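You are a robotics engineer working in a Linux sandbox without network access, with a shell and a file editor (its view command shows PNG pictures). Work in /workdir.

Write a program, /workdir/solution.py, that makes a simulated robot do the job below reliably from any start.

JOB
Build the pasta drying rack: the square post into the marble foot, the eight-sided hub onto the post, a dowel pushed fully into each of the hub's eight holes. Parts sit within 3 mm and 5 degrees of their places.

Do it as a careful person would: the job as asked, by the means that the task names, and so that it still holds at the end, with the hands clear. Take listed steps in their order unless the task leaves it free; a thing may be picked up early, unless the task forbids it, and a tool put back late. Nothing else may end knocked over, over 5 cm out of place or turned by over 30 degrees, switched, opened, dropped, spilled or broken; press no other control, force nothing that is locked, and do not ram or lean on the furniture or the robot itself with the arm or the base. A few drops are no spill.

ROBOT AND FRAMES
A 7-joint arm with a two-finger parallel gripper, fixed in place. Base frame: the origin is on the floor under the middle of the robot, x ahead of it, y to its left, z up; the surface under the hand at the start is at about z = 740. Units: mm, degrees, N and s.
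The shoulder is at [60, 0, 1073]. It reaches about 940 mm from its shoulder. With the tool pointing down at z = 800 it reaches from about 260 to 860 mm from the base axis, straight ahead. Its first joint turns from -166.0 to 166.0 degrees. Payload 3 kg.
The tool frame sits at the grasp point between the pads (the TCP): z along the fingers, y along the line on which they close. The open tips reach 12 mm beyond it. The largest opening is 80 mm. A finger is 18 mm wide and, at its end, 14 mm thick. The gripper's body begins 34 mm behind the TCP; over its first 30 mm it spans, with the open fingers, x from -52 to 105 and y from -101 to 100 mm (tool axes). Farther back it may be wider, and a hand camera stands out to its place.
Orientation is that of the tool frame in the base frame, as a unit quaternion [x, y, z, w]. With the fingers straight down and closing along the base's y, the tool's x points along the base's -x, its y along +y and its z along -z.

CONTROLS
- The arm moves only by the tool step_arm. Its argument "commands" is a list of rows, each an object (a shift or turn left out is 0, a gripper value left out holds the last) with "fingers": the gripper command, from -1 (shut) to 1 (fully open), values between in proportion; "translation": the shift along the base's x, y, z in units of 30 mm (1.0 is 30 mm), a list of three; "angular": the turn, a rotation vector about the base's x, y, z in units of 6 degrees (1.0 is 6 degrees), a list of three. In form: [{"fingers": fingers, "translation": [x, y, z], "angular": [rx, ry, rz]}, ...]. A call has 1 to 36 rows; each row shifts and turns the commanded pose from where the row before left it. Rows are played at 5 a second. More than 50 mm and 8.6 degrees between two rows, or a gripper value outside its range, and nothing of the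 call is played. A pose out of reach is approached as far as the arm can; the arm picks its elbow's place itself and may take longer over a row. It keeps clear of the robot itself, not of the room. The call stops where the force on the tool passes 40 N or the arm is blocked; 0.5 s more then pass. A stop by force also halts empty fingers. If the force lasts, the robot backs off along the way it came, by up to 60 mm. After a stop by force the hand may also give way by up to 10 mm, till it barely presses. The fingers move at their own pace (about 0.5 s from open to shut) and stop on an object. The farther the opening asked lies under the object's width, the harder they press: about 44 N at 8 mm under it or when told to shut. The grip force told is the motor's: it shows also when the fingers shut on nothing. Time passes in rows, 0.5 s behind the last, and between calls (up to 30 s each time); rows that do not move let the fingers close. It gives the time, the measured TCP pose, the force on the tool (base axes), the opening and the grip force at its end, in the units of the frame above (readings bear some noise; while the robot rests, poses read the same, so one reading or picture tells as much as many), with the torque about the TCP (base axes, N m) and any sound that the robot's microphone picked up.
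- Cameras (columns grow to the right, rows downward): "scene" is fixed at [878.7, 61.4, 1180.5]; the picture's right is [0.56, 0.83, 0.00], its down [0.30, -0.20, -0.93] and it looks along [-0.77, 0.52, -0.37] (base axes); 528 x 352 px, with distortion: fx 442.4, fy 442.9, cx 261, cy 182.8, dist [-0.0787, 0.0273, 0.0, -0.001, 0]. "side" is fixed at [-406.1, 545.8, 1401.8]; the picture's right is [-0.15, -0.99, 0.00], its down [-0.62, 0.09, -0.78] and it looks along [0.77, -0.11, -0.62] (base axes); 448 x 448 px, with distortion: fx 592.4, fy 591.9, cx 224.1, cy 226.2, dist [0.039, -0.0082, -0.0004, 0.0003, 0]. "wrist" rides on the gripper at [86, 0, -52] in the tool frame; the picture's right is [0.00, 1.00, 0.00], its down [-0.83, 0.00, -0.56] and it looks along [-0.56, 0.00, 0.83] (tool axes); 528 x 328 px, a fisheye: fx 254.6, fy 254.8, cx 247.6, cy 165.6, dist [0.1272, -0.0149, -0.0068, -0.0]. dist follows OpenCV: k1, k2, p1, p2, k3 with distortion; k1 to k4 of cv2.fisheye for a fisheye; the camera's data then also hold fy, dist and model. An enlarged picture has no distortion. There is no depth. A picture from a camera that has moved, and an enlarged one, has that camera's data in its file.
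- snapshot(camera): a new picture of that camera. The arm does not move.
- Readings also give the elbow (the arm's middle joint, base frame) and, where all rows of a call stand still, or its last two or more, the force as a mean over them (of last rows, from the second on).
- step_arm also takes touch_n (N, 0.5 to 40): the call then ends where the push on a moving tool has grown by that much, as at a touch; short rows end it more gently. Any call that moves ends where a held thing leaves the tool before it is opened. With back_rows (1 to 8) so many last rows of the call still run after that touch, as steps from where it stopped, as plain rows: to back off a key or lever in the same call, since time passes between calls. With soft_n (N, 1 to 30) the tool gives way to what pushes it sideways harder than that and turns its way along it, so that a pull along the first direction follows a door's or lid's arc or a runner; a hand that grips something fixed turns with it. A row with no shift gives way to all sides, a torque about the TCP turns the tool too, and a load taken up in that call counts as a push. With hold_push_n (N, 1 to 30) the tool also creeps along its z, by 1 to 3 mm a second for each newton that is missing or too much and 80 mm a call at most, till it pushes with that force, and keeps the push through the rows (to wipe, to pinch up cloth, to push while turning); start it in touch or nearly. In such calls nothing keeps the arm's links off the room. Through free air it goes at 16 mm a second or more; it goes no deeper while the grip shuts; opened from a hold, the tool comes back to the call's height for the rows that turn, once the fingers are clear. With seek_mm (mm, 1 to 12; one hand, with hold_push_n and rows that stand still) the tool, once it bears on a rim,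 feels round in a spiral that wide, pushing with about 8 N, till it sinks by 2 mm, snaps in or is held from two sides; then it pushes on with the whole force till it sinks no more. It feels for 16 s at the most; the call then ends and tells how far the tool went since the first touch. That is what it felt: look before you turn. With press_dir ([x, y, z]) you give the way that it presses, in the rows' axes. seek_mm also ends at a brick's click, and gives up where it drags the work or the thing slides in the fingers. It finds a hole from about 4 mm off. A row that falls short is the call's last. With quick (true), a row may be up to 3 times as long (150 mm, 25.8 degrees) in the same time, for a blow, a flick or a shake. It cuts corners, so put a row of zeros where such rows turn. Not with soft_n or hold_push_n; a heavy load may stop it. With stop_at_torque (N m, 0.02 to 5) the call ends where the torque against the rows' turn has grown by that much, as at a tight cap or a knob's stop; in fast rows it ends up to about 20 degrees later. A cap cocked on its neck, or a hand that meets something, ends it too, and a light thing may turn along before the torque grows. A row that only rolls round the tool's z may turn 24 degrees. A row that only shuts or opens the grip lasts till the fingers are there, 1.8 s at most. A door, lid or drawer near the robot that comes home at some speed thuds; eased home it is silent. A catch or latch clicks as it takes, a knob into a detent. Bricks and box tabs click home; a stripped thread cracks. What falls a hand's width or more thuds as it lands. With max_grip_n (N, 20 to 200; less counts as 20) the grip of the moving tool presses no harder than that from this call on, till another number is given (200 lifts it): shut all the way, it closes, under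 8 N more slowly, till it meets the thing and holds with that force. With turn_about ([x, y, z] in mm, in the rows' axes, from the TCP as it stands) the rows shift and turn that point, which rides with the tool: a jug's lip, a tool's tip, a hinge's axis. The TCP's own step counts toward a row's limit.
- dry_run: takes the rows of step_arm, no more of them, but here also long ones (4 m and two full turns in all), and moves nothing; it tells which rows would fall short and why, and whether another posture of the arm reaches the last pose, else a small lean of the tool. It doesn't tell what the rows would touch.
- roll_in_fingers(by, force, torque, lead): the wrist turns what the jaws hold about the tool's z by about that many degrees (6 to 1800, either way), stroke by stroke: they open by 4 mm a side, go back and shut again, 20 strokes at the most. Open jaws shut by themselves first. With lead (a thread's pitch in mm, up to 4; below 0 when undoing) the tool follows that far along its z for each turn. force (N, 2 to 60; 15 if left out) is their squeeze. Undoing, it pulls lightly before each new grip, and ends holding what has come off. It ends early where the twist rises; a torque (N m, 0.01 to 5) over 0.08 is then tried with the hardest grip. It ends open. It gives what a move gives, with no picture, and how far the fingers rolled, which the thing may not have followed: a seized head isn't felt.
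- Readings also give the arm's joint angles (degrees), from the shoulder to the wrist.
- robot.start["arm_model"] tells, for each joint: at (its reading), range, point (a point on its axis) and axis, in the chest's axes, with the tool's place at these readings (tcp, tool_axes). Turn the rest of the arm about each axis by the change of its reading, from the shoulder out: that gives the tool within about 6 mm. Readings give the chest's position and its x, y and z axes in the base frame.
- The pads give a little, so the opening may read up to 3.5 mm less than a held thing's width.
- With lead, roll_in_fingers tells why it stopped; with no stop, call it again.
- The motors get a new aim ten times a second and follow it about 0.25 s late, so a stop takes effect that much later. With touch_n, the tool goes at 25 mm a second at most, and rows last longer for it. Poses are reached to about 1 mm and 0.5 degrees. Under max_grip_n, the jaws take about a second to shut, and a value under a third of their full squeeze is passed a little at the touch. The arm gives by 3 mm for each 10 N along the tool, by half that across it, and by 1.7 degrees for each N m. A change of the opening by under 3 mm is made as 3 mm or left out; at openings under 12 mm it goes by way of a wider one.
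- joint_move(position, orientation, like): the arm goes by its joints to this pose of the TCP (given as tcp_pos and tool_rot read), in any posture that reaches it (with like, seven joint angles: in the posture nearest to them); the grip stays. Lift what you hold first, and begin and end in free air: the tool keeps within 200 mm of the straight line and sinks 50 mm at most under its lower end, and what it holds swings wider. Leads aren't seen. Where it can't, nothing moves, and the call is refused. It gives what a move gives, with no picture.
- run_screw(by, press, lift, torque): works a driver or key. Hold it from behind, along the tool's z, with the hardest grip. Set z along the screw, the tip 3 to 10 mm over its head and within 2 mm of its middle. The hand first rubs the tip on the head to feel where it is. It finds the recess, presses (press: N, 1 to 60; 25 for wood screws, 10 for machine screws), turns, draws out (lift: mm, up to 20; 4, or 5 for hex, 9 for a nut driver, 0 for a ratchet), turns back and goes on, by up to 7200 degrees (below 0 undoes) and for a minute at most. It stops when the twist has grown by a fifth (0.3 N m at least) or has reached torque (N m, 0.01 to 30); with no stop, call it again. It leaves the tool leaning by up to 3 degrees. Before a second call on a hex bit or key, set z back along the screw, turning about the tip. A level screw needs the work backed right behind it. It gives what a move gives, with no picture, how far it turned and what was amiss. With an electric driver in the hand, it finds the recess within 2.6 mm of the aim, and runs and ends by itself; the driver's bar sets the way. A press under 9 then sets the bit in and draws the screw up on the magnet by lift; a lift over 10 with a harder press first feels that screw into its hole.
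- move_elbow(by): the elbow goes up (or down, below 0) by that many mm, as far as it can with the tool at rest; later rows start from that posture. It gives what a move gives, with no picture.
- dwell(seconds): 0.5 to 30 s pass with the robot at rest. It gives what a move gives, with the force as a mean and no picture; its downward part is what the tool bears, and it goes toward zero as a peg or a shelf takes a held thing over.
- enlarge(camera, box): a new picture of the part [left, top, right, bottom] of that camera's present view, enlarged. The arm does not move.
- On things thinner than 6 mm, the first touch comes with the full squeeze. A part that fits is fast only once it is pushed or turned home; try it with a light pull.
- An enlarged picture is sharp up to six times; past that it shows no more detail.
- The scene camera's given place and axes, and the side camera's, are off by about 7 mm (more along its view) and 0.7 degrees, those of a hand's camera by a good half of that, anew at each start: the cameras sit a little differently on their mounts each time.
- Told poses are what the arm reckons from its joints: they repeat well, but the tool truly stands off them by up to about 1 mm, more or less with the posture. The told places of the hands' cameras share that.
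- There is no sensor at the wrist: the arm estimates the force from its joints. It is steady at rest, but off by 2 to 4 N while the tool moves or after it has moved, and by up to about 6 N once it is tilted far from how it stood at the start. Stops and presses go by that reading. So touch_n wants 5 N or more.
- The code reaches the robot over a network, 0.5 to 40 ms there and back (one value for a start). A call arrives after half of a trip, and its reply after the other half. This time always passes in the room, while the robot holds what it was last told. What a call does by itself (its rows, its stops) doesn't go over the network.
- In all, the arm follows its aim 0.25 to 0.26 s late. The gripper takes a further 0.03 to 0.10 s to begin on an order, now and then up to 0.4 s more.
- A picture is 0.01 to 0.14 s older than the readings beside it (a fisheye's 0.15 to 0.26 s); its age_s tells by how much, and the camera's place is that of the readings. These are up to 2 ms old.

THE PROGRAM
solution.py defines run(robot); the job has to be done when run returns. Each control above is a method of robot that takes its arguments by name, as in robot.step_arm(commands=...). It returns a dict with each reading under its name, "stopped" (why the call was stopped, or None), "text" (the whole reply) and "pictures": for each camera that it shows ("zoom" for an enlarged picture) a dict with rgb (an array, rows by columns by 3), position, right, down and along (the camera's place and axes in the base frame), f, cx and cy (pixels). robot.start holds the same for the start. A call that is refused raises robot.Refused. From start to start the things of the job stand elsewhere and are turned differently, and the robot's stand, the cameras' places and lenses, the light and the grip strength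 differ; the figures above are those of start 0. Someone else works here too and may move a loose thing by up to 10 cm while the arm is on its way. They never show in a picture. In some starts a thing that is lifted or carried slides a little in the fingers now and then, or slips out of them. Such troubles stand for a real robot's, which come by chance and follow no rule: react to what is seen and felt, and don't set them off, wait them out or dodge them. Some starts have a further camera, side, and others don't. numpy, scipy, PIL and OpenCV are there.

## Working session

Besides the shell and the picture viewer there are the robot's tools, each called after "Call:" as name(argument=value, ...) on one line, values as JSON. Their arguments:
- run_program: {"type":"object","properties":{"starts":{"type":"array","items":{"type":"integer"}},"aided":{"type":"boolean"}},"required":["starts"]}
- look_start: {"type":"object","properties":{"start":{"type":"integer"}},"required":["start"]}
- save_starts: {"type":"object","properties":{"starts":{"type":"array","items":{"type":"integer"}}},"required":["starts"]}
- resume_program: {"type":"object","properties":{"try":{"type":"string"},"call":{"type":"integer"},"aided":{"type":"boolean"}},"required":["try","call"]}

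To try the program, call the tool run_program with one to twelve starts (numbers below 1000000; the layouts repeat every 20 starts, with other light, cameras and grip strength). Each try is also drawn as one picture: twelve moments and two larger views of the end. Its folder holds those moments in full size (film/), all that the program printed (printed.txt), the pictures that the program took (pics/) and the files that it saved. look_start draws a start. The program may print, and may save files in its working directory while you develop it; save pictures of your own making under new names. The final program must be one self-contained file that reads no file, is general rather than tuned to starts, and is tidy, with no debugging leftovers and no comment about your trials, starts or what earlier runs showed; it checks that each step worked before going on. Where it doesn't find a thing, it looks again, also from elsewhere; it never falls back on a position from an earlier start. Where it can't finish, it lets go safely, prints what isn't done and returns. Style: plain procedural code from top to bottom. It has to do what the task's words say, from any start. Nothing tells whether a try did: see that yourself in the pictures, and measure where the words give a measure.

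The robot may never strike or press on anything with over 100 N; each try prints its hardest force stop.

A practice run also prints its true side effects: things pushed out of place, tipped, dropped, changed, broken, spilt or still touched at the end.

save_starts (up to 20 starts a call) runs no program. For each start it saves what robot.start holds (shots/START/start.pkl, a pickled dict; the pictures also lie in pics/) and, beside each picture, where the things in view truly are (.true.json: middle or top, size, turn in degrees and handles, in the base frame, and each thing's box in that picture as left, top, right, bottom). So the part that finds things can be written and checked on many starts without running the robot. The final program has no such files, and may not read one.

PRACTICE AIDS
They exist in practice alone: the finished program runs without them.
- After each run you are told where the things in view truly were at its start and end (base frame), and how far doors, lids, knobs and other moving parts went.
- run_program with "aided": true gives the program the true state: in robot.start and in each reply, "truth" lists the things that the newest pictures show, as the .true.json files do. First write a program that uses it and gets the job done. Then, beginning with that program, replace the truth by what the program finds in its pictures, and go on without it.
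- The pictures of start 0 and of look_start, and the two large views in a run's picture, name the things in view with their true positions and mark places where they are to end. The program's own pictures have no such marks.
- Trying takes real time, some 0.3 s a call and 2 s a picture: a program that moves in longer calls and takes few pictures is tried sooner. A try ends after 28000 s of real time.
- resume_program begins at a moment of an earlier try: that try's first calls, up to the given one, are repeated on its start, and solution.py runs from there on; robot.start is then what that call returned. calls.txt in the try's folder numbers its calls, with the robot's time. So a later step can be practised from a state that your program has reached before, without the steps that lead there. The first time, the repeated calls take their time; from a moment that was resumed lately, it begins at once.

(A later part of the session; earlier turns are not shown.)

```bash
cd /workdir; cat src/35_room.py src/40_find.py
```

```text
# ---------------------------------------------------------------- keeping clear

def bead_ring(count, radius, z, size, first=0.0):
    return [[*(heading(first + 360 * i / count) * radius + Z * z), size] for i in range(count)]


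def bead_row(length, size, count):
    return [[0, 0, z, size] for z in np.linspace(size - length / 2, length / 2 - size, count)]


# Each part with its edges, how far a fit may shift and turn it as it lies, the share of its edges that must be
# seen, the beads (middle and radius) that stand for its body, and the fingers' opening on it and round it.
FOOT = SimpleNamespace(
    name="foot", edges=foot_edges, shift_sd=(5, 5, 3), turn_sd=(0.3, 0.3, 5), least=0.72,
    beads=np.array(bead_ring(40, 75, 24.5, 6) + bead_ring(12, 50, 14, 16) + bead_ring(4, 21, 49, 8, 45)))
STAND = SimpleNamespace(
    name="foot with the post", edges=stand_edges, shift_sd=(5, 5, 3), turn_sd=(0.3, 0.3, 5), least=0.62,
    beads=FOOT.beads)
POST = SimpleNamespace(
    name="post", edges=lying_post_edges, shift_sd=(1, 5, 5), turn_sd=(3, 0.3, 0.5), least=0.62,
    beads=np.array(bead_row(POST_LENGTH + 12, 16, 28)), length=POST_LENGTH, width=2 * POST_HALF, opening=40.0)
HUB = SimpleNamespace(
    name="hub", edges=hub_edges, shift_sd=(5, 5, 3), turn_sd=(1, 1, 4), least=0.68,
    beads=np.array(bead_ring(16, 31, 40, 13) + bead_ring(4, 18, 9, 12, 45) + bead_ring(8, 9, 74, 4)
                   + [[0, 0, 22, 26], [0, 0, 52, 14], [0, 0, 64, 14]]), width=2 * KNOB_RADIUS, opening=46.0)
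FALLEN_HUB = SimpleNamespace(
    name="fallen hub", edges=fallen_hub_edges, shift_sd=4, turn_sd=3, least=0.62, beads=HUB.beads)
DOWEL = SimpleNamespace(
    name="dowel", edges=dowel_edges, shift_sd=(3, 4, 4), turn_sd=(3, 0.5, 0.01), least=0.72,
    beads=np.array(bead_row(DOWEL_LENGTH + 4, DOWEL_RADIUS, 32)), length=DOWEL_LENGTH, width=2 * DOWEL_RADIUS,
    opening=20.0)
SPOKE = SimpleNamespace(edges=spoke_edges, length=DOWEL_LENGTH)


def beads_at(part, T):
    return np.column_stack([place(T, part.beads[:, :3]), part.beads[:, 3]])


def beads_of(things):
    return np.vstack([[[0, 0, 0, 0]]] + [beads_at(part, T) for part, T in things])


def spokes(scene):
    """The dowels in the hub."""
    return [(DOWEL, scene.hub @ T) for T in scene.filled.values()]


def obstacles(scene, but=None):
    """The beads of all known things, but for any that has the given pose."""
    things = [(FOOT, scene.foot), (POST, scene.post), (HUB, scene.hub)] + [(DOWEL, T) for T in scene.loose]
    return beads_of([(part, T) for part, T in things + spokes(scene)
                     if T is not None and (but is None or apart(T, but) > 1)])


def hand_clearance(T, opening, load, beads, table):
    """The least distance from the hand, and what it holds, to the beads and the table."""
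    boxes = np.concatenate([HAND + [[-2], [2]], finger_boxes(opening)])
    local = place(inverse(T), beads[:, :3])[:, None]
    outside = np.linalg.norm(np.maximum(np.maximum(boxes[:, 0] - local, local - boxes[:, 1]), 0), axis=2)
    gap = min((outside - beads[:, 3:]).min(), (boxes * T[2, :3]).min(1).sum(1).min() + T[2, 3] - table)
    if load:
        held = beads_at(load.part, T @ load.held)
        gap = min(gap, (np.linalg.norm(held[:, None, :3] - beads[:, :3], axis=2) - held[:, 3:] - beads[:, 3]).min())
    return gap


def arm_clearance(arm, joints, beads, table):
    """The least distance from the wrist and the forearm to the beads, or to small things on the table."""
    T, points, directions = chain(arm, joints)
    elbow, wrist, forearm, bulge = points[3], points[5], directions[4], points[5] + 82 * directions[5]
    links = [(place(T, -Z * 140), place(T, -Z * 225), 58), (place(T, -Z * WRIST_BEHIND), wrist, 62),
             (wrist, bulge, 66), (bulge, wrist - 210 * forearm, 58), (wrist - 200 * forearm, elbow, 70)]
    return min(min((distance_to_segment(beads[:, :3], a, b) - beads[:, 3]).min(), min(a[2], b[2]) - table - 30) - size
               for a, b, size in links)


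def rehearse(arm, scene, path, joints, opening, load, but=None):
    """Follows the path in thought. Gives the least clearance on it and the joint angles at its end."""
    beads, least = obstacles(scene, but), np.inf
    for T in path:
        joints = solve(arm, T, joints)
        if joints is None or abs(joints[2]) > 50:
            return -np.inf, None
        least = min(least, hand_clearance(T, opening, load, beads, scene.table),
                    arm_clearance(arm, joints, beads, scene.table) - 4)
    return least, joints


def best_posture(arm, scene, path, opening, load=None, but=None):
    """The joint angles from which the path is best followed, or None, and their merit (up to about 30)."""
    best, best_merit = None, -np.inf
    stretch = min(stretch_left(arm, T) for T in path)
    for joints in postures(arm, path[0]) if stretch > 1 else []:
        gap, last = rehearse(arm, scene, path, joints, opening, load, but)
        if gap > 0:
            room = min(joint_room(arm, joints), joint_room(arm, last), stretch)
            merit = min(room, 20) - 0.3 * abs(joints[2]) + 0.3 * min(gap, 30)
            if merit > best_merit:
                best, best_merit = joints, merit
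    return best, best_merit


def way_up(arm, scene, T, joints, opening, load, inward=None):
    """The corners of a way from the pose up into the free air, the joint angles there, and its clearance.

    Nothing is known of what stands beyond the parts, so from far out the way leads toward the robot. What the
    hand holds is first lifted steeply, clear of the things on the table, and the hub and the dowels keep away
    from the table's edge. On the way the last joint turns away from its stop.
    """
    small = load is not None and load.part is not POST
    roll = np.clip(joints[6], *(arm.range[6] + [28, -35])) - joints[6]
    drift = np.clip(distance_out(arm, T) - (620 if small else 520), 0, 200)
    drift = drift * (toward_robot(arm, T) if inward is None else inward)
    away = np.zeros(3) if scene.foot is None else level(T[:3, 3] - scene.foot[:3, 3])
    height = max(scene.table + FREE_HEIGHT - T[2, 3], 0)
    best = [], None, -np.inf
    for aside in (0, 40, 80, 120):
        for climb, share in ((100, 0 if small else 0.3),) * bool(load) + ((80, 1), (20, 1), (120, 1), (height, 0)):
            corner = shifted(T, share * drift + aside * away + Z * min(climb, height))
            corner = corner @ upright((0, 0, 0), roll * share * np.linalg.norm(drift) / 200)
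            top = shifted(T, drift + aside * away + Z * height) @ upright((0, 0, 0), roll)
            gap, last = rehearse(arm, scene, straight(T, corner, 25) + straight(corner, top, 25), joints, opening, load)
            if gap > best[2] + 2:
                best = [corner, top], last, gap
            if gap > 10:
                return best
    return best


def rise(arm, scene, inward=None):
    """Takes the hand up into the free air, feeling its way where there is little room."""
    corners, _, gap = way_up(arm, scene, arm.aim, arm.joints, arm.opening, arm.load, inward)
    for T in corners or [shifted(arm.aim, Z * max(scene.table + FREE_HEIGHT - arm.aim[2, 3], 0))]:
        if apart(T, arm.aim) > 1:
            move(arm, T, 30 if gap > 5 else 5, **({} if gap > 5 else {"touch_n": 10}))


def travel(arm, scene, T, joints, inward=None):
    """Takes the hand to the pose: straight if it is near and the way is clear, else over everything."""
    if apart(arm.aim, T) < 220 and np.linalg.norm(difference(arm.aim, T)[1]) < 75:
        gap, last = rehearse(arm, scene, straight(arm.aim, T, 25), arm.joints, arm.opening, arm.load)
        if gap > 10 and abs(last - joints).max() < 25:
            return move(arm, T)
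    corners, high_joints, gap = way_up(arm, scene, T, joints, arm.opening, arm.load, inward)
    if gap < 0:
        raise NoWay("there is no clear way")
    rise(arm, scene)
    jump(arm, corners[1], high_joints)
    if apart(corners[0], arm.aim) > 5:
        move(arm, corners[0])
    move(arm, T, 20)


def visit(arm, scene, choices):
    """Takes the hand to the first of these poses that it can reach with room to spare. Tells whether it did."""
    for T in choices:
        if apart(T, arm.aim) < 5 and np.linalg.norm(difference(arm.aim, T)[1]) < 3:
            return True
        joints, merit = best_posture(arm, scene, [T], arm.opening, arm.load)
        if merit > 15 and way_up(arm, scene, T, joints, arm.opening, arm.load)[2] > 8:
            with suppress(NoWay):
                travel(arm, scene, T, joints)
                return True
    return False


# ---------------------------------------------------------------- finding and measuring

def fit_bar(views, part, T, shift_sd, turn_sd, slides, pivot=(0, 0, 0)):
    """Fits a post or dowel. Gives its pose, the share of its edges seen, and whether an end was made out.

    Only by an end that was made out is it slid along its length, and only within the range of slides.
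    """
    fixed = np.broadcast_to(shift_sd, 3) * [1, 1, 0.005]
    T, _ = fit(views, part.edges, T, fixed, turn_sd, (3.0, 3.0, 2.0, 1.0), pivot)
    slid = slide_to_ends(views, part, T, np.arange(slides[0], slides[1] + 0.1, 1.0))
    slid, quality = fit(views, part.edges, slid, shift_sd, turn_sd, (1.5, 1.0, 0.7, 0.5), pivot)
    if any(agreement([view], end_edges(part.edges), slid, 0.6, 10) > 0.45 and darkness(view, part, slid)[0] < 0.6
           for view in views):
        return slid, quality, True
    return *fit(views, part.edges, T, fixed, turn_sd, (0.7, 0.5), pivot), False


def fit_lying_bar(view, part, guess, slack):
    """Like fit_bar, for a bar that lies within slack (mm) of the guess. Only smooth wood counts."""
    guesses = [turned(guess, Z * angle, guess[:3, 3]) for angle in 0.8 * np.arange(4 - slack, slack - 3)]
    T = best_shift(view, part.edges, guesses, np.arange(-slack, slack + 0.1)[:, None] * level(guess[:3, 1]), 1.0)
    T, quality, end_seen = fit_bar([view], part, T, part.shift_sd, part.turn_sd, (-24, 24))
    return T, quality * (roughness(view, part, T) < 0.2), end_seen


def locate(view, part, guess, slack):
    """The part's pose, within slack (mm) of the guess, or None if the picture doesn't show it there."""
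    if view is None:
        return None
    if part is POST or part is DOWEL:
        T, quality, end_seen = fit_lying_bar(view, part, guess, slack)
        quality *= end_seen
    else:
        guesses = [turned(guess, Z * angle, guess[:3, 3]) for angle in (0, -3, 3, -6, 6)]
        T, quality = best_fit(view, part.edges, guesses, level_grid(slack, 1.5), 1.5, part.shift_sd, part.turn_sd)
    return T if quality > part.least else None


def view_of(arm, part, T, border):
    return close_view(arm, beads_at(part, T)[:, :3], part.beads[:, 3].min() + border)


def measure(arm, part, guess, behind=()):
    """Measures a part that should be in view at the guessed pose, maybe partly behind other things."""
    T = locate(screened(view_of(arm, part, guess, 20), beads_of(behind)), part, guess, 12)
    if T is None:
        raise Trouble(f"the {part.name} isn't where it was")
    return T


def along_ray(first, second, part, T, spot, pitches):
    """Settles what a first view of a bar leaves open, its distance and its pitch, by a second view."""
    ray = unit(spot - first.camera[:3, 3])
    guesses = [turned(T, unit(np.cross(ray, T[:3, 2])) * pitch, spot) for pitch in pitches]
    return best_shift(second, part.edges, guesses, np.arange(-21, 21.1, 1.5)[:, None] * ray, 1.0)


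def lookouts(arm, scene, spot, floor):
    """Takes the hand to one high place after another, first over the spot, and yields where it looks."""
    side = azimuth(spot - arm.points[0])
    reach = np.clip(np.linalg.norm((spot - arm.points[0])[:2]), 480, 740)
    height = max(scene.table + FREE_HEIGHT + 100 - floor, 440)
    for swing, nearer in ((0, 0), (-18, 0), (18, 0), (0, 170), (-34, 60), (34, 60)):
        middle = np.r_[arm.points[0, :2], floor] + heading(side + swing) * (reach - nearer)
        choices = [looking_at(arm, middle, hanging(side + swing + camera_side, tilt), height, 10)
                   for camera_side, tilt in ((0, -25), (-30, -25), (0, -35), (0, -45), (-90, -25), (180, -15))]
        if visit(arm, scene, choices):
            yield middle


def likely_poses(view, part, middle, floor, last_seen, found):
    """Yields where a part may be: what looks like it, where it was, and for a dowel close beside those found."""
    if part is POST:
        yield from find_bars(view, middle, 450, floor + POST_HALF, POST_LENGTH, POST.width, 5)
    elif part is DOWEL:
        yield from find_bars(view, middle, 450, floor + DOWEL_ON_REST, DOWEL_LENGTH, DOWEL.width, 16)
    else:
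        yield from find_blocks(view, part, middle, 450, floor)
    yield from (T for T in last_seen if T is not None)
    yield from (T @ pose(Y * side) for T in found for side in (16, -16))


def search(arm, scene, part, spot, floor, count=1, last_seen=()):
    """Looks for so many parts of a kind on a level floor, near the spot first. Gives the poses of those found."""
    def worth_a_look(T):
        all_points = part.edges(place(inverse(T), view.camera[:3, 3]))[0]
        return (all(ends_apart(T, other) > 10 for other in found)
                and 2 * len(expected_edges(view, part.edges, T)[0]) > len(all_points))

    found = []
    for middle in lookouts(arm, scene, spot, floor):
        view = wide_view(arm)
        for guess in filter(worth_a_look, likely_poses(view, part, middle, floor, last_seen, found)):
            T = locate(view_of(arm, part, guess, 30), part, guess, 9)
            if T is not None and part is DOWEL:
                ray = T[:3, 3] - view.camera[:3, 3]
                T = shifted(T, ray * (guess[2, 3] - T[2, 3]) / ray[2])
            if T is not None and worth_a_look(T):
                found.append(T)
            if len(found) == count:
                return found
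    return found


def search_fallen_post(arm, scene, spot):
    """Like search, but from several places at once, for a post that may have come to lie on other things."""
    views, fits = [wide_view(arm) for _ in lookouts(arm, scene, spot, scene.table)], []
    for first, height in product(views, (25, 55)):
        for T in find_bars(first, spot, 450, scene.table + height, POST_LENGTH, POST.width, 2):
            across = np.cross(T[:3, 2], (T - first.camera)[:3, 3])
            second = max(views, key=lambda view: abs(across @ (view.camera - first.camera)[:3, 3]))
            T = along_ray(first, second, POST, T, T[:3, 3], range(-21, 22, 3))
            fits.append(fit_bar(views, POST, T, 6, (3, 4, 6), (-50, 50)))
    return [T for T, quality, end_seen in sorted(fits, key=lambda result: -result[1]) if quality > 0.6 and end_seen][:1]


def search_fallen_hub(arm, scene, spot):
    """Like search, for a hub that rests on its collar's side, on its collar's corner or on one of its eight faces."""
    for middle in lookouts(arm, scene, spot, scene.table):
        for point in brown_spots(wide_view(arm), middle, 450, scene.table + HUB_HALF, HUB_HALF):
            view = close_view(arm, point[None], 75)
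            if view is not None:
                guesses = [tipped_hub(point - Z * HUB_HALF, *way) for way in product((56, 70, 90), range(0, 360, 8))]
                T = locate(view, FALLEN_HUB, best_shift(view, fallen_hub_edges, guesses, level_grid(18, 2), 2), 4.5)
                if T is not None:
                    return [T]
    return []


def find(arm, scene, part, spot, last_seen=None):
    found = search_fallen_post(arm, scene, spot) if part is POST and scene.tried else []
    found = found or search(arm, scene, part, spot, scene.table, 1, [last_seen])
    found = found or (search_fallen_hub(arm, scene, spot) if part is HUB else [])
    if not found:
        raise Trouble(f"the {part.name} is nowhere to be seen")
    return found[0]


def solve_mount(views, foot):
    """The mount's error and the foot's pose that best explain all views, and the worst view's misfit (mm)."""
    error = inverse(views[0].told) @ views[0].camera
    x = np.r_[error[:3, 3], rotvec(error[:3, :3]), foot[:3, 3], azimuth(foot[:3, 0]), np.zeros(3 * len(views))]
    matches = [match_edges(view, foot_edges, view.foot, 0.5) for view in views]
    local = [place(inverse(m.view.foot), m.points[m.found]) for m in matches]

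    def misses(x):
        parts = [x[:3] / [4, 4, 8], x[3:6] / 0.6, [(x[8] - TABLE) / 3], x[10:] / 0.15]
        for k, (m, points) in enumerate(zip(matches, local)):
            m.view.camera = m.view.told @ pose(x[:3], turn(x[3:6]))
            pixels = project(m.view, place(upright(x[6:9] + x[10 + 3 * k:13 + 3 * k], x[9]), points))
            parts.append(np.arcsinh(((pixels - m.pixels[m.found]) * m.normals[m.found]).sum(1)))
        return np.concatenate(parts)

    x = least_squares(misses, x, max_nfev=40).x
    return pose(x[:3], turn(x[3:6])), upright(x[6:9], x[9]), np.linalg.norm(x[10:].reshape(-1, 3), axis=1).max()


def calibrate(arm, scene):
    """Learns how the hand camera sits on its mount, by looking at the foot from several sides."""
    inward = azimuth(toward_robot(arm, scene.foot))
    views = []
    for side, tilt, roll, distance, raised in ((180, -20, 0, 300, 12), (180, -20, 0, 170, 0), (120, -5, 0, 175, -8),
                                               (60, -15, -15, 170, 10), (0, 22, 0, 200, 0), (-50, 0, 15, 170, 10),
                                               (0, 0, 0, 180, 0), (0, 0, 0, 330, 0)):
        T = looking_at(arm, place(scene.foot, Z * 50), hanging(inward + side, tilt, roll), distance, raised)
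        if visit(arm, scene, [T]):
            view = view_of(arm, FOOT, scene.foot, 15)
            view.foot = locate(view, FOOT, scene.foot, 15)
            if view.foot is not None:
                views.append(view)
                scene.foot = view.foot
    if len(views) < 5:
        raise Trouble("the foot can't be seen from enough sides")
    mount_error, foot, misfit = solve_mount(views, scene.foot)
    if misfit > 2.0:
        raise Trouble("the views of the foot don't agree")
    arm.mount_error, arm.calibrated, scene.foot, scene.table = mount_error, True, foot, foot[2, 3]
```

```bash
cd /workdir; cat src/45_grip.py src/50_post.py src/60_hub.py
```

```text
# ---------------------------------------------------------------- gripping

HOVER = 36.0


def bar_in_hand(pitch, offset, depth):
    """A bar between the pads, so deep beyond the TCP, with its z pitched from the tool's x toward the tool's z."""
    along = turn(-Y * pitch) @ X
    return pose(Z * depth + along * offset, axes(along, -Z))


def bar_grip(arm, bar, sign, lean, held):
    """A grip on a lying bar, with the hand leaning toward the robot, and the low way to it from that side."""
    inward = level(np.cross(bar[:3, 2], Z))
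    inward *= 1 if inward @ toward_robot(arm, bar) > 0 else -1
    grip = pose(bar[:3, 3], axes(sign * bar[:3, 2], Z + inward * np.tan(np.radians(lean)))) @ inverse(held)
    path = [shifted(backed(grip, HOVER), inward * 80 + Z * 35), backed(grip, HOVER), grip]
    return SimpleNamespace(bar=bar, held=held, grip=grip, inward=inward, path=path, joints=None)


def can_follow(arm, scene, part, plan):
    """Whether the arm can get to a grip on a bar. Notes the posture for it in the plan."""
    plan.joints, plan.merit = best_posture(arm, scene, plan.path, part.opening, but=plan.bar)
    return plan.joints is not None and way_up(
        arm, scene, plan.path[0], plan.joints, part.opening, None, plan.inward)[2] > 4


def close_in(arm, scene, part, plan):
    """Brings the hand over a bar, and measures the bar from two places on the way."""
    set_fingers(arm, part.opening)
    travel(arm, scene, plan.path[0], plan.joints, plan.inward)
    first = view_of(arm, part, plan.bar, 20)
    T, quality, end_seen = fit_lying_bar(first, part, plan.bar, 9)
    if quality < part.least:
        T, quality, end_seen = fit_lying_bar(first, part, plan.bar, 24)
    if quality > 0.4:
        move(arm, plan.path[1], 5, touch_n=9)
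        second = view_of(arm, part, T, 16)
        T = along_ray(first, second, part, T, T[:3, 3], sorted(range(-21, 22, 3), key=abs))
        T, quality, end_seen = fit_bar([first, second], part, T, 4, (3, 3, part.turn_sd[2]), (-24, 24))
    if quality < part.least or not end_seen:
        raise Trouble(f"the {part.name} isn't where it was")
    return T


def grasp(arm, part, grip, held):
    """Goes down onto a part, shuts the fingers and checks the grip. held is its pose in the tool frame."""
    move(arm, backed(grip, HOVER), 12)
    steer(arm, [backed(grip, HOVER - 3), backed(grip, HOVER - 6)])
    touched = glide(arm, arm.aim @ pose(Z * (HOVER - 6)), 4, touch_n=8)
    if touched and apart(arm.tcp, grip) > 4:
        move(arm, backed(arm.aim, HOVER), 8)
        raise Trouble(f"the hand met something on its way to the {part.name}")
    set_fingers(arm, 0)
    if not -2.5 < arm.opening - part.width < 1.2:
        set_fingers(arm, part.opening)
        move(arm, backed(arm.aim, HOVER), 8)
        raise Trouble(f"the fingers didn't get hold of the {part.name}")
    miss = inverse(arm.tcp) @ grip
    held = pose(miss[:3, 3] * [1, 0, 1], turn(rotvec(miss[:3, :3]) * Y)) @ held
    arm.load = SimpleNamespace(part=part, held=held, roll=0.0, taken_at=arm.tcp, failures=0)


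def load_views(arm, groups, border):
    """An enlarged picture of each group of points on what the hand holds."""
    views = [close_view(arm, place(arm.tcp @ arm.load.held, points), border) for points in groups]
    views = [from_hand(arm, view, arm.tcp) for view in views if view is not None]
    if not views:
        raise Trouble(f"the {arm.load.part.name} can't be seen in the hand")
    for view in views:
        view.beads = view.beads[:0]
    return views


def update_load(arm, T, quality):
    if quality < 0.5:
        raise Trouble(f"the {arm.load.part.name} can't be made out in the hand")
    arm.load.held = inverse(arm.tcp) @ T


def look_at_held_bar(arm):
    """Measures how a bar lies between the pads, which leave it free to slide and swing in their plane."""
    def merit(result):
        T, quality, end_seen = result
        return quality + 0.15 * end_seen - 0.007 * abs((inverse(before) @ T)[2, 3])

    part = arm.load.part
    for _ in range(3):
        before, gripped = arm.tcp @ arm.load.held, Z * inverse(arm.load.held)[2, 3]
        views = load_views(arm, [np.linspace(gripped, end[:3], 12) for end in part.beads[[0, -1]]], part.width / 2 + 6)
        swings = [turned(before, arm.tcp[:3, 1] * by, place(before, gripped)) for by in (0, 3, -3, 6, -6, 10, -10)]
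        fits = [fit_bar(views, part, T, (4, 0.5, 4), (0.5, 4, part.turn_sd[2]), (-15, 15), gripped) for T in swings]
        T, quality, _ = max(fits, key=merit)
        update_load(arm, T, quality)
        if angle_between(before[:3, 2], T[:3, 2]) < 2.5:
            break


def seat(arm, home, depth, look):
    """Lowers the held part into a square fit of this depth and presses it home. Tells whether it went in.

    Where the part meets the rim, it is twisted under a light push till it sinks, and the farther the more often it
    has failed. If it doesn't sink, it is lifted, measured again by look, and tried a little to the side.
    """
    def hand_at(gap, twist=0.0):
        aimed = turned(shifted(home, home[:3, :3] @ offset + Z * (depth + gap)), Z * twist, home[:3, 3])
        return aimed @ inverse(arm.load.held)

    def sunk():
        return depth - (arm.tcp @ arm.load.held - home)[2, 3]

    step = 1.5 * (1 + arm.load.failures)
    twists = np.copysign(step, arm.load.roll) * np.r_[-1, -2, -1:max(2, abs(arm.load.roll) / step) + 1]
    for offset in sorted(level_grid(5, 2.5), key=np.linalg.norm)[:13]:
        look(arm)
        move(arm, hand_at(13), 5)
        steer(arm, [hand_at(10), hand_at(7), hand_at(4)])
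        free = arm.force[2]
        glide(arm, shifted(arm.aim, -Z * (depth + 6)), 2.5, touch_n=12)
        entered = min(sunk(), 3) + 4
        for twist in twists:
            if sunk() < entered:
                press_down(arm, free + 8, 3, hand_at(0, twist))
        if sunk() >= entered:
            press_down(arm, free + 15, 20)
            if sunk() < 0.9 * depth:
                press_down(arm, free + 24, 20)
            if sunk() > 0.6 * depth:
                ease_off(arm, free)
                return True
        glide(arm, shifted(arm.aim, Z * (sunk() + 16)), 3)
    return False


def put_back(arm, scene):
    """Lays what the hand holds down where it was taken from."""
    spot, part = arm.load.taken_at, arm.load.part
    joints, _ = best_posture(arm, scene, [shifted(spot, Z * 40)], arm.opening)
    if joints is None:
        raise Trouble("there is no way back")
    travel(arm, scene, shifted(spot, Z * 40), joints)
    glide(arm, spot, 3, touch_n=6)
    set_fingers(arm, part.opening)
    move(arm, backed(arm.aim, HOVER), 10)


# ---------------------------------------------------------------- the post

def plan_standing(arm, scene, held):
    """The best quarter turn for standing up the post so held, with the posture for it; None if there is none."""
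    best, best_merit = None, -np.inf
    for quarter in range(4):
        low = in_socket(scene.foot, quarter) @ inverse(held)
        facing_out = -level(low[:3, 2]) @ toward_robot(arm, low)
        if facing_out > -0.35:
            path = [shifted(low, Z * (SOCKET_DEPTH + 60)), low, backed(low, 70)]
            joints, merit = best_posture(arm, scene, path, 50, but=scene.post)
            if merit + 15 * facing_out > best_merit:
                best, best_merit = (quarter, joints), merit + 15 * facing_out
    return best


def plan_post_grip(arm, scene):
    """The best grip on the lying post from which it can be stood up, and in which it doesn't blind the camera.

    Fingers that slant toward the end that will go down keep the wrist high at the foot. A leaning hand reaches
    farther; the post then rolls toward the pads as they shut, though maybe not all the way. The room round the
    foot is meant for the rack and so is free: the hand keeps abreast of the foot if it can.
    """
    beads, plans, standing = obstacles(scene, scene.post), [], {}
    for sign, slant, offset, lean in product((1, -1), (20, 10, 0), range(0, 91, 15), range(0, 28, 3)):
        for depth in (6, 9, 12, 15):
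            plan = bar_grip(arm, scene.post, sign, lean, bar_in_hand(180 - slant, offset, depth))
            stretch = stretch_left(arm, plan.grip)
            if stretch < -5 or distance_to_segment(arm.mount[:3, 3], *ends(plan.held, POST_LENGTH)) < 38:
                break
            gap = hand_clearance(plan.grip, POST.opening, None, beads, scene.table) if stretch > 1 else 0
            if gap > 0:
                astray = abs((backed(plan.grip, 120) - scene.foot)[:3, 3] @ scene.post[:3, 2])
                merit = (2 * min(gap, 6) + 0.7 * min(stretch, 15) + 0.8 * min(lean, 9) + 0.2 * slant - 0.07 * offset
                         - 0.06 * depth ** 2 - 0.003 * max(astray - 40, 0) ** 2
                         - 15 * sum(apart(plan.grip, T) < 12 for T in scene.tried))
                plans.append((merit, (slant, offset), plan))
            if gap > 6:
                break
    best, best_merit = None, -np.inf
    for merit, kind, plan in sorted(plans, key=lambda item: -item[0]):
        if merit > best_merit:
            if kind not in standing:
                standing[kind] = plan_standing(arm, scene, plan.held)
            if standing[kind] and can_follow(arm, scene, POST, plan):
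                merit -= 0.2 * abs(plan.joints[2])
                best, best_merit = (plan, merit) if merit > best_merit else (best, best_merit)
    if best is None:
        raise Trouble("the post lies where the hand can't grip it")
    return best


def pick_post(arm, scene):
    for _ in range(3):
        plan = plan_post_grip(arm, scene)
        scene.post = close_in(arm, scene, POST, plan)
        if ends_apart(scene.post, plan.bar, POST_LENGTH) < 6:
            break
    scene.tried.append(plan.grip)
    grasp(arm, POST, scene.post @ inverse(plan.bar) @ plan.grip, plan.held)
    arm.load.roll = azimuth(Z @ (plan.grip @ plan.held)[:3, :3])
    scene.post = None
    move(arm, shifted(arm.aim, Z * 40), 5, touch_n=12)
    look_at_held_bar(arm)
    rise(arm, scene, plan.inward)


def look_at_socket(arm, scene, above, joints):
    """Measures the foot with the hand turned as it will be for the post, but off to the side nearer the robot.

    If the foot hasn't moved, the first views of it, from many sides, count for more than this one.
    """
    def shown(T):
        points = expected_edges(from_hand(arm, arm.lens, T), foot_edges, scene.foot)[0]
        return ((points[:, 2] > scene.foot[2, 3] + COLLAR_TOP - 5).sum() - 0.1 * apart(T, above)
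                - 0.5 * max(distance_out(arm, T) - distance_out(arm, above) + 60, 0))

    back = -level(above[:3, 2])
    choices = [shifted(above, back * behind + np.cross(Z, back) * side)
               for side, behind in product((110, -110, 150, -150), (70, 110, 150))]
    for T in sorted(choices, key=lambda T: -shown(T)):
        gap, there = rehearse(arm, scene, straight(above, T), joints, arm.opening, arm.load)
        if gap > 10 and way_up(arm, scene, T, there, arm.opening, arm.load)[2] > 5:
            travel(arm, scene, T, there)
            scene.foot = measure(arm, FOOT, scene.foot)
            if apart(scene.foot, scene.first_foot) < 6:
                scene.foot = shifted(scene.foot, 0.7 * difference(scene.foot, scene.first_foot)[0])
            return
    raise Trouble("there is no room to look at the foot")


def pull_nearer(arm, scene):
    """Drags the foot by the held post to where all holes can be reached, best toward where it first stood."""
    def gap(shift):
        return (distance_to_segment(beads[:, :2], foot[:2, 3], foot[:2, 3] + shift[:2]) - beads[:, 3]).min()

    def cost(shift):
        goal = shifted(foot, shift)
        return np.linalg.norm(shift) + apart(goal, scene.first_foot) + 4 * max(distance_out(arm, goal) - 720, 0)

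    foot, start, beads = scene.foot, arm.tcp, obstacles(scene, scene.foot)
    for shift in sorted(level_grid(120, 6), key=cost):
        path = straight(arm.aim, shifted(arm.aim, shift))
        if (distance_out(arm, shifted(foot, shift)) < FOOT_REACH - 4 and gap(shift) >= min(gap(0 * X), FOOT_RADIUS + 15)
                and rehearse(arm, scene, path + [backed(path[-1], 70)], arm.joints, 50, None, foot)[0] > 0):
            glide(arm, path[-1], 4, touch_n=15)
            scene.foot = shifted(foot, difference(start, arm.tcp)[0] * [1, 1, 0])
            return


def stand_post(arm, scene):
    """Sets the held post into the foot."""
    plan = plan_standing(arm, scene, arm.load.held)
    if plan is None:
        raise Trouble("the post can't be stood up from this grip")
    quarter, joints = plan

    def hand_at(gap):
        return shifted(in_socket(scene.foot, quarter), Z * (SOCKET_DEPTH + gap)) @ inverse(arm.load.held)

    look_at_socket(arm, scene, hand_at(60), joints)
    move(arm, hand_at(60), 20)
    move(arm, hand_at(25), 10)
    if not seat(arm, in_socket(scene.foot, quarter), SOCKET_DEPTH, look_at_held_bar):
        move(arm, shifted(arm.aim, Z * 50), 10)
        raise Trouble("the post didn't go into the foot")
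    if distance_out(arm, scene.foot) > FOOT_REACH:
        pull_nearer(arm, scene)
    set_fingers(arm, 50)
    scene.post, scene.post_stands = in_socket(scene.foot, quarter), True
    move(arm, backed(arm.aim, 70), 10)
    # The post hides the socket, by which the foot's turn is best told, so the turn is kept.
    scene.foot = pose(measure(arm, STAND, scene.foot)[:3, 3], scene.foot[:3, :3])
    scene.post = in_socket(scene.foot)


# ---------------------------------------------------------------- the hub

KNOB_GRIP = Z * 69.0


def look_at_held_hub(arm):
    """Measures how the hub hangs between the pads. Gives the picture."""
    view = load_views(arm, [HUB.beads[:, :3]], 16)[0]
    T = arm.tcp @ arm.load.held
    swings = [turned(T, arm.tcp[:3, 1] * angle, arm.tcp[:3, 3]) for angle in (0, -3, 3, -6, 6, -9, 9)]
    slides = level_grid(6, 1.5) @ arm.tcp[:3, [0, 2, 1]].T
    update_load(arm, *best_fit(view, hub_edges, swings, slides, 1.0, 3, 3, (2.0, 1.2, 0.7, 0.5, 0.3), KNOB_GRIP))
    return view


def collar_score(view, hub):
    points, _, normals = expected_edges(view, collar_edges, hub)
    return edge_scores(view, edge_field(view, hub, 1.0), points, normals, level_grid(1.5, 0.5)).max()


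def plan_righting(arm, scene):
    """The best grip on a fallen hub's knob, with the hand's pose that then stands it up where it first stood."""
    def merit(T):
        return best_posture(arm, scene, [backed(T, 80), T, shifted(T, Z * 40)], HUB.opening, but=scene.hub)[1]

    def hand_on(hub, camera_side, tilt):
        return hub @ pose(KNOB_GRIP, hanging(camera_side, tilt))

    stand = pose(np.r_[scene.first_hub[:2, 3], scene.table])
    for tilt in (-45, -30, 45, 30, -60, 60, -15, 15, -75):
        lower_side = azimuth(-scene.hub[2, :3]) + 180 * (tilt > 0)
        grip = max((hand_on(scene.hub, lower_side + roll, tilt) for roll in (0, 20, -20, 40, -40)), key=merit)
        down = max((hand_on(stand, side, tilt) for side in range(0, 360, 30)), key=merit)
        if min(merit(grip), merit(down)) > 5 and visit(arm, scene, [backed(grip, 80)]):
            return grip, down
    raise Trouble("the fallen hub lies where the hand can't grip it")


def right_hub(arm, scene):
    """Stands a fallen hub up again."""
    set_fingers(arm, HUB.opening)
    grip, down = plan_righting(arm, scene)
    held = inverse(grip) @ scene.hub
    grasp(arm, HUB, measure(arm, FALLEN_HUB, scene.hub) @ inverse(held), held)
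    arm.load.taken_at, scene.hub = down, None
    move(arm, shifted(arm.aim, Z * 40), 8)
    put_back(arm, scene)
    scene.hub = down @ held


def pick_hub(arm, scene):
    """Takes the hub by its knob, with the camera low enough to see which way the square collar is turned."""
    inward = azimuth(toward_robot(arm, scene.hub))
    set_fingers(arm, HUB.opening)
    for tilt, side in product((18, 8), (0, 30, -30, 60, -60, 90, -90, 135, -135, 180)):
        grip = pose(place(scene.hub, KNOB_GRIP), hanging(inward + side, tilt))
        merit = best_posture(arm, scene, [backed(grip, 80), grip], HUB.opening, but=scene.hub)[1]
        if merit > 18 and visit(arm, scene, [backed(grip, 80)]):
            break
    else:
        raise Trouble("the hub stands where the hand can't grip it")
    hub = scene.hub = measure(arm, HUB, scene.hub)
    grip = pose(place(hub, KNOB_GRIP), grip[:3, :3])
    grasp(arm, HUB, grip, inverse(grip) @ hub)
    scene.hub = None
    move(arm, shifted(arm.aim, Z * 70), 10)
    view = look_at_held_hub(arm)
    arm.load.held = max((arm.load.held @ upright((0, 0, 0), yaw) for yaw in (0, 45)),
                        key=lambda held: collar_score(view, arm.tcp @ held))


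def look_at_post_top(arm, scene, above, joints):
    """Measures the standing post past the held hub, from either side."""
    top, views = ends(scene.post, POST_LENGTH)[0], []
    for side in (75, -75):
        T = shifted(above, level(above[:3, 1]) * side)
        gap, there = rehearse(arm, scene, straight(above, T), joints, arm.opening, arm.load)
        if gap > 5:
            travel(arm, scene, T, there)
            views.append(close_view(arm, np.array([top, top - Z * 60]), 28))
    if not views or any(view is None for view in views):
        raise Trouble("there is no room to look at the post")
    T = best_shift(views[0], post_edges, [scene.post], level_grid(9, 1.5), 1.0)
    T = along_ray(views[0], views[-1], POST, T, top, (0,)) if len(views) > 1 else T
    T, quality = fit(views, post_edges, T, 3, (1, 1, 0.5), pivot=-Z * POST_LENGTH / 2)
    if quality < 0.6:
        raise Trouble("the post isn't where it was")
    scene.post = T


def mount_hub(arm, scene):
    """Sets the held hub onto the post and presses both home."""
    def hand_at(quarter, gap):
        return shifted(on_post(scene.post, quarter), Z * (HUB_SOCKET + gap)) @ inverse(arm.load.held)

    plans = [best_posture(arm, scene, [hand_at(k, 40), hand_at(k, -HUB_SOCKET)], HUB.opening) for k in range(4)]
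    quarter = max(range(4), key=lambda k: plans[k][1] - 8 * hand_at(k, 0)[:3, 2] @ toward_robot(arm, scene.post))
    if plans[quarter][0] is None:
        raise Trouble("the hub can't be taken to the post in this grip")
    look_at_post_top(arm, scene, hand_at(quarter, 30), plans[quarter][0])
    move(arm, hand_at(quarter, 30), 15)
    if not seat(arm, on_post(scene.post, quarter), HUB_SOCKET, look_at_held_hub):
        move(arm, shifted(arm.aim, Z * 25), 5)
        raise Trouble("the hub didn't go onto the post")
    scene.hub, scene.hub_on = arm.tcp @ arm.load.held, True
    set_fingers(arm, HUB.opening)
    move(arm, backed(arm.aim, 80), 10)
    scene.hub = measure(arm, HUB, scene.hub)
    if abs(scene.hub[2, 3] - scene.table - HUB_ON_POST) > 2.5:
        press_hub(arm, scene)


def press_hub(arm, scene):
    """Takes the hub by its knob again, from just above it, and presses harder."""
    grip = pose(place(scene.hub, KNOB_GRIP), arm.aim[:3, :3])
    grasp(arm, HUB, grip, inverse(grip) @ scene.hub)
    free = arm.force[2]
    press_down(arm, 30, 20)
    ease_off(arm, free)
    set_fingers(arm, HUB.opening)
    move(arm, backed(arm.aim, 80), 10)
    scene.hub = measure(arm, HUB, scene.hub)
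    if scene.hub[2, 3] - scene.table - HUB_ON_POST > 3.5:
        print("The hub or the post stays a little high.")
```

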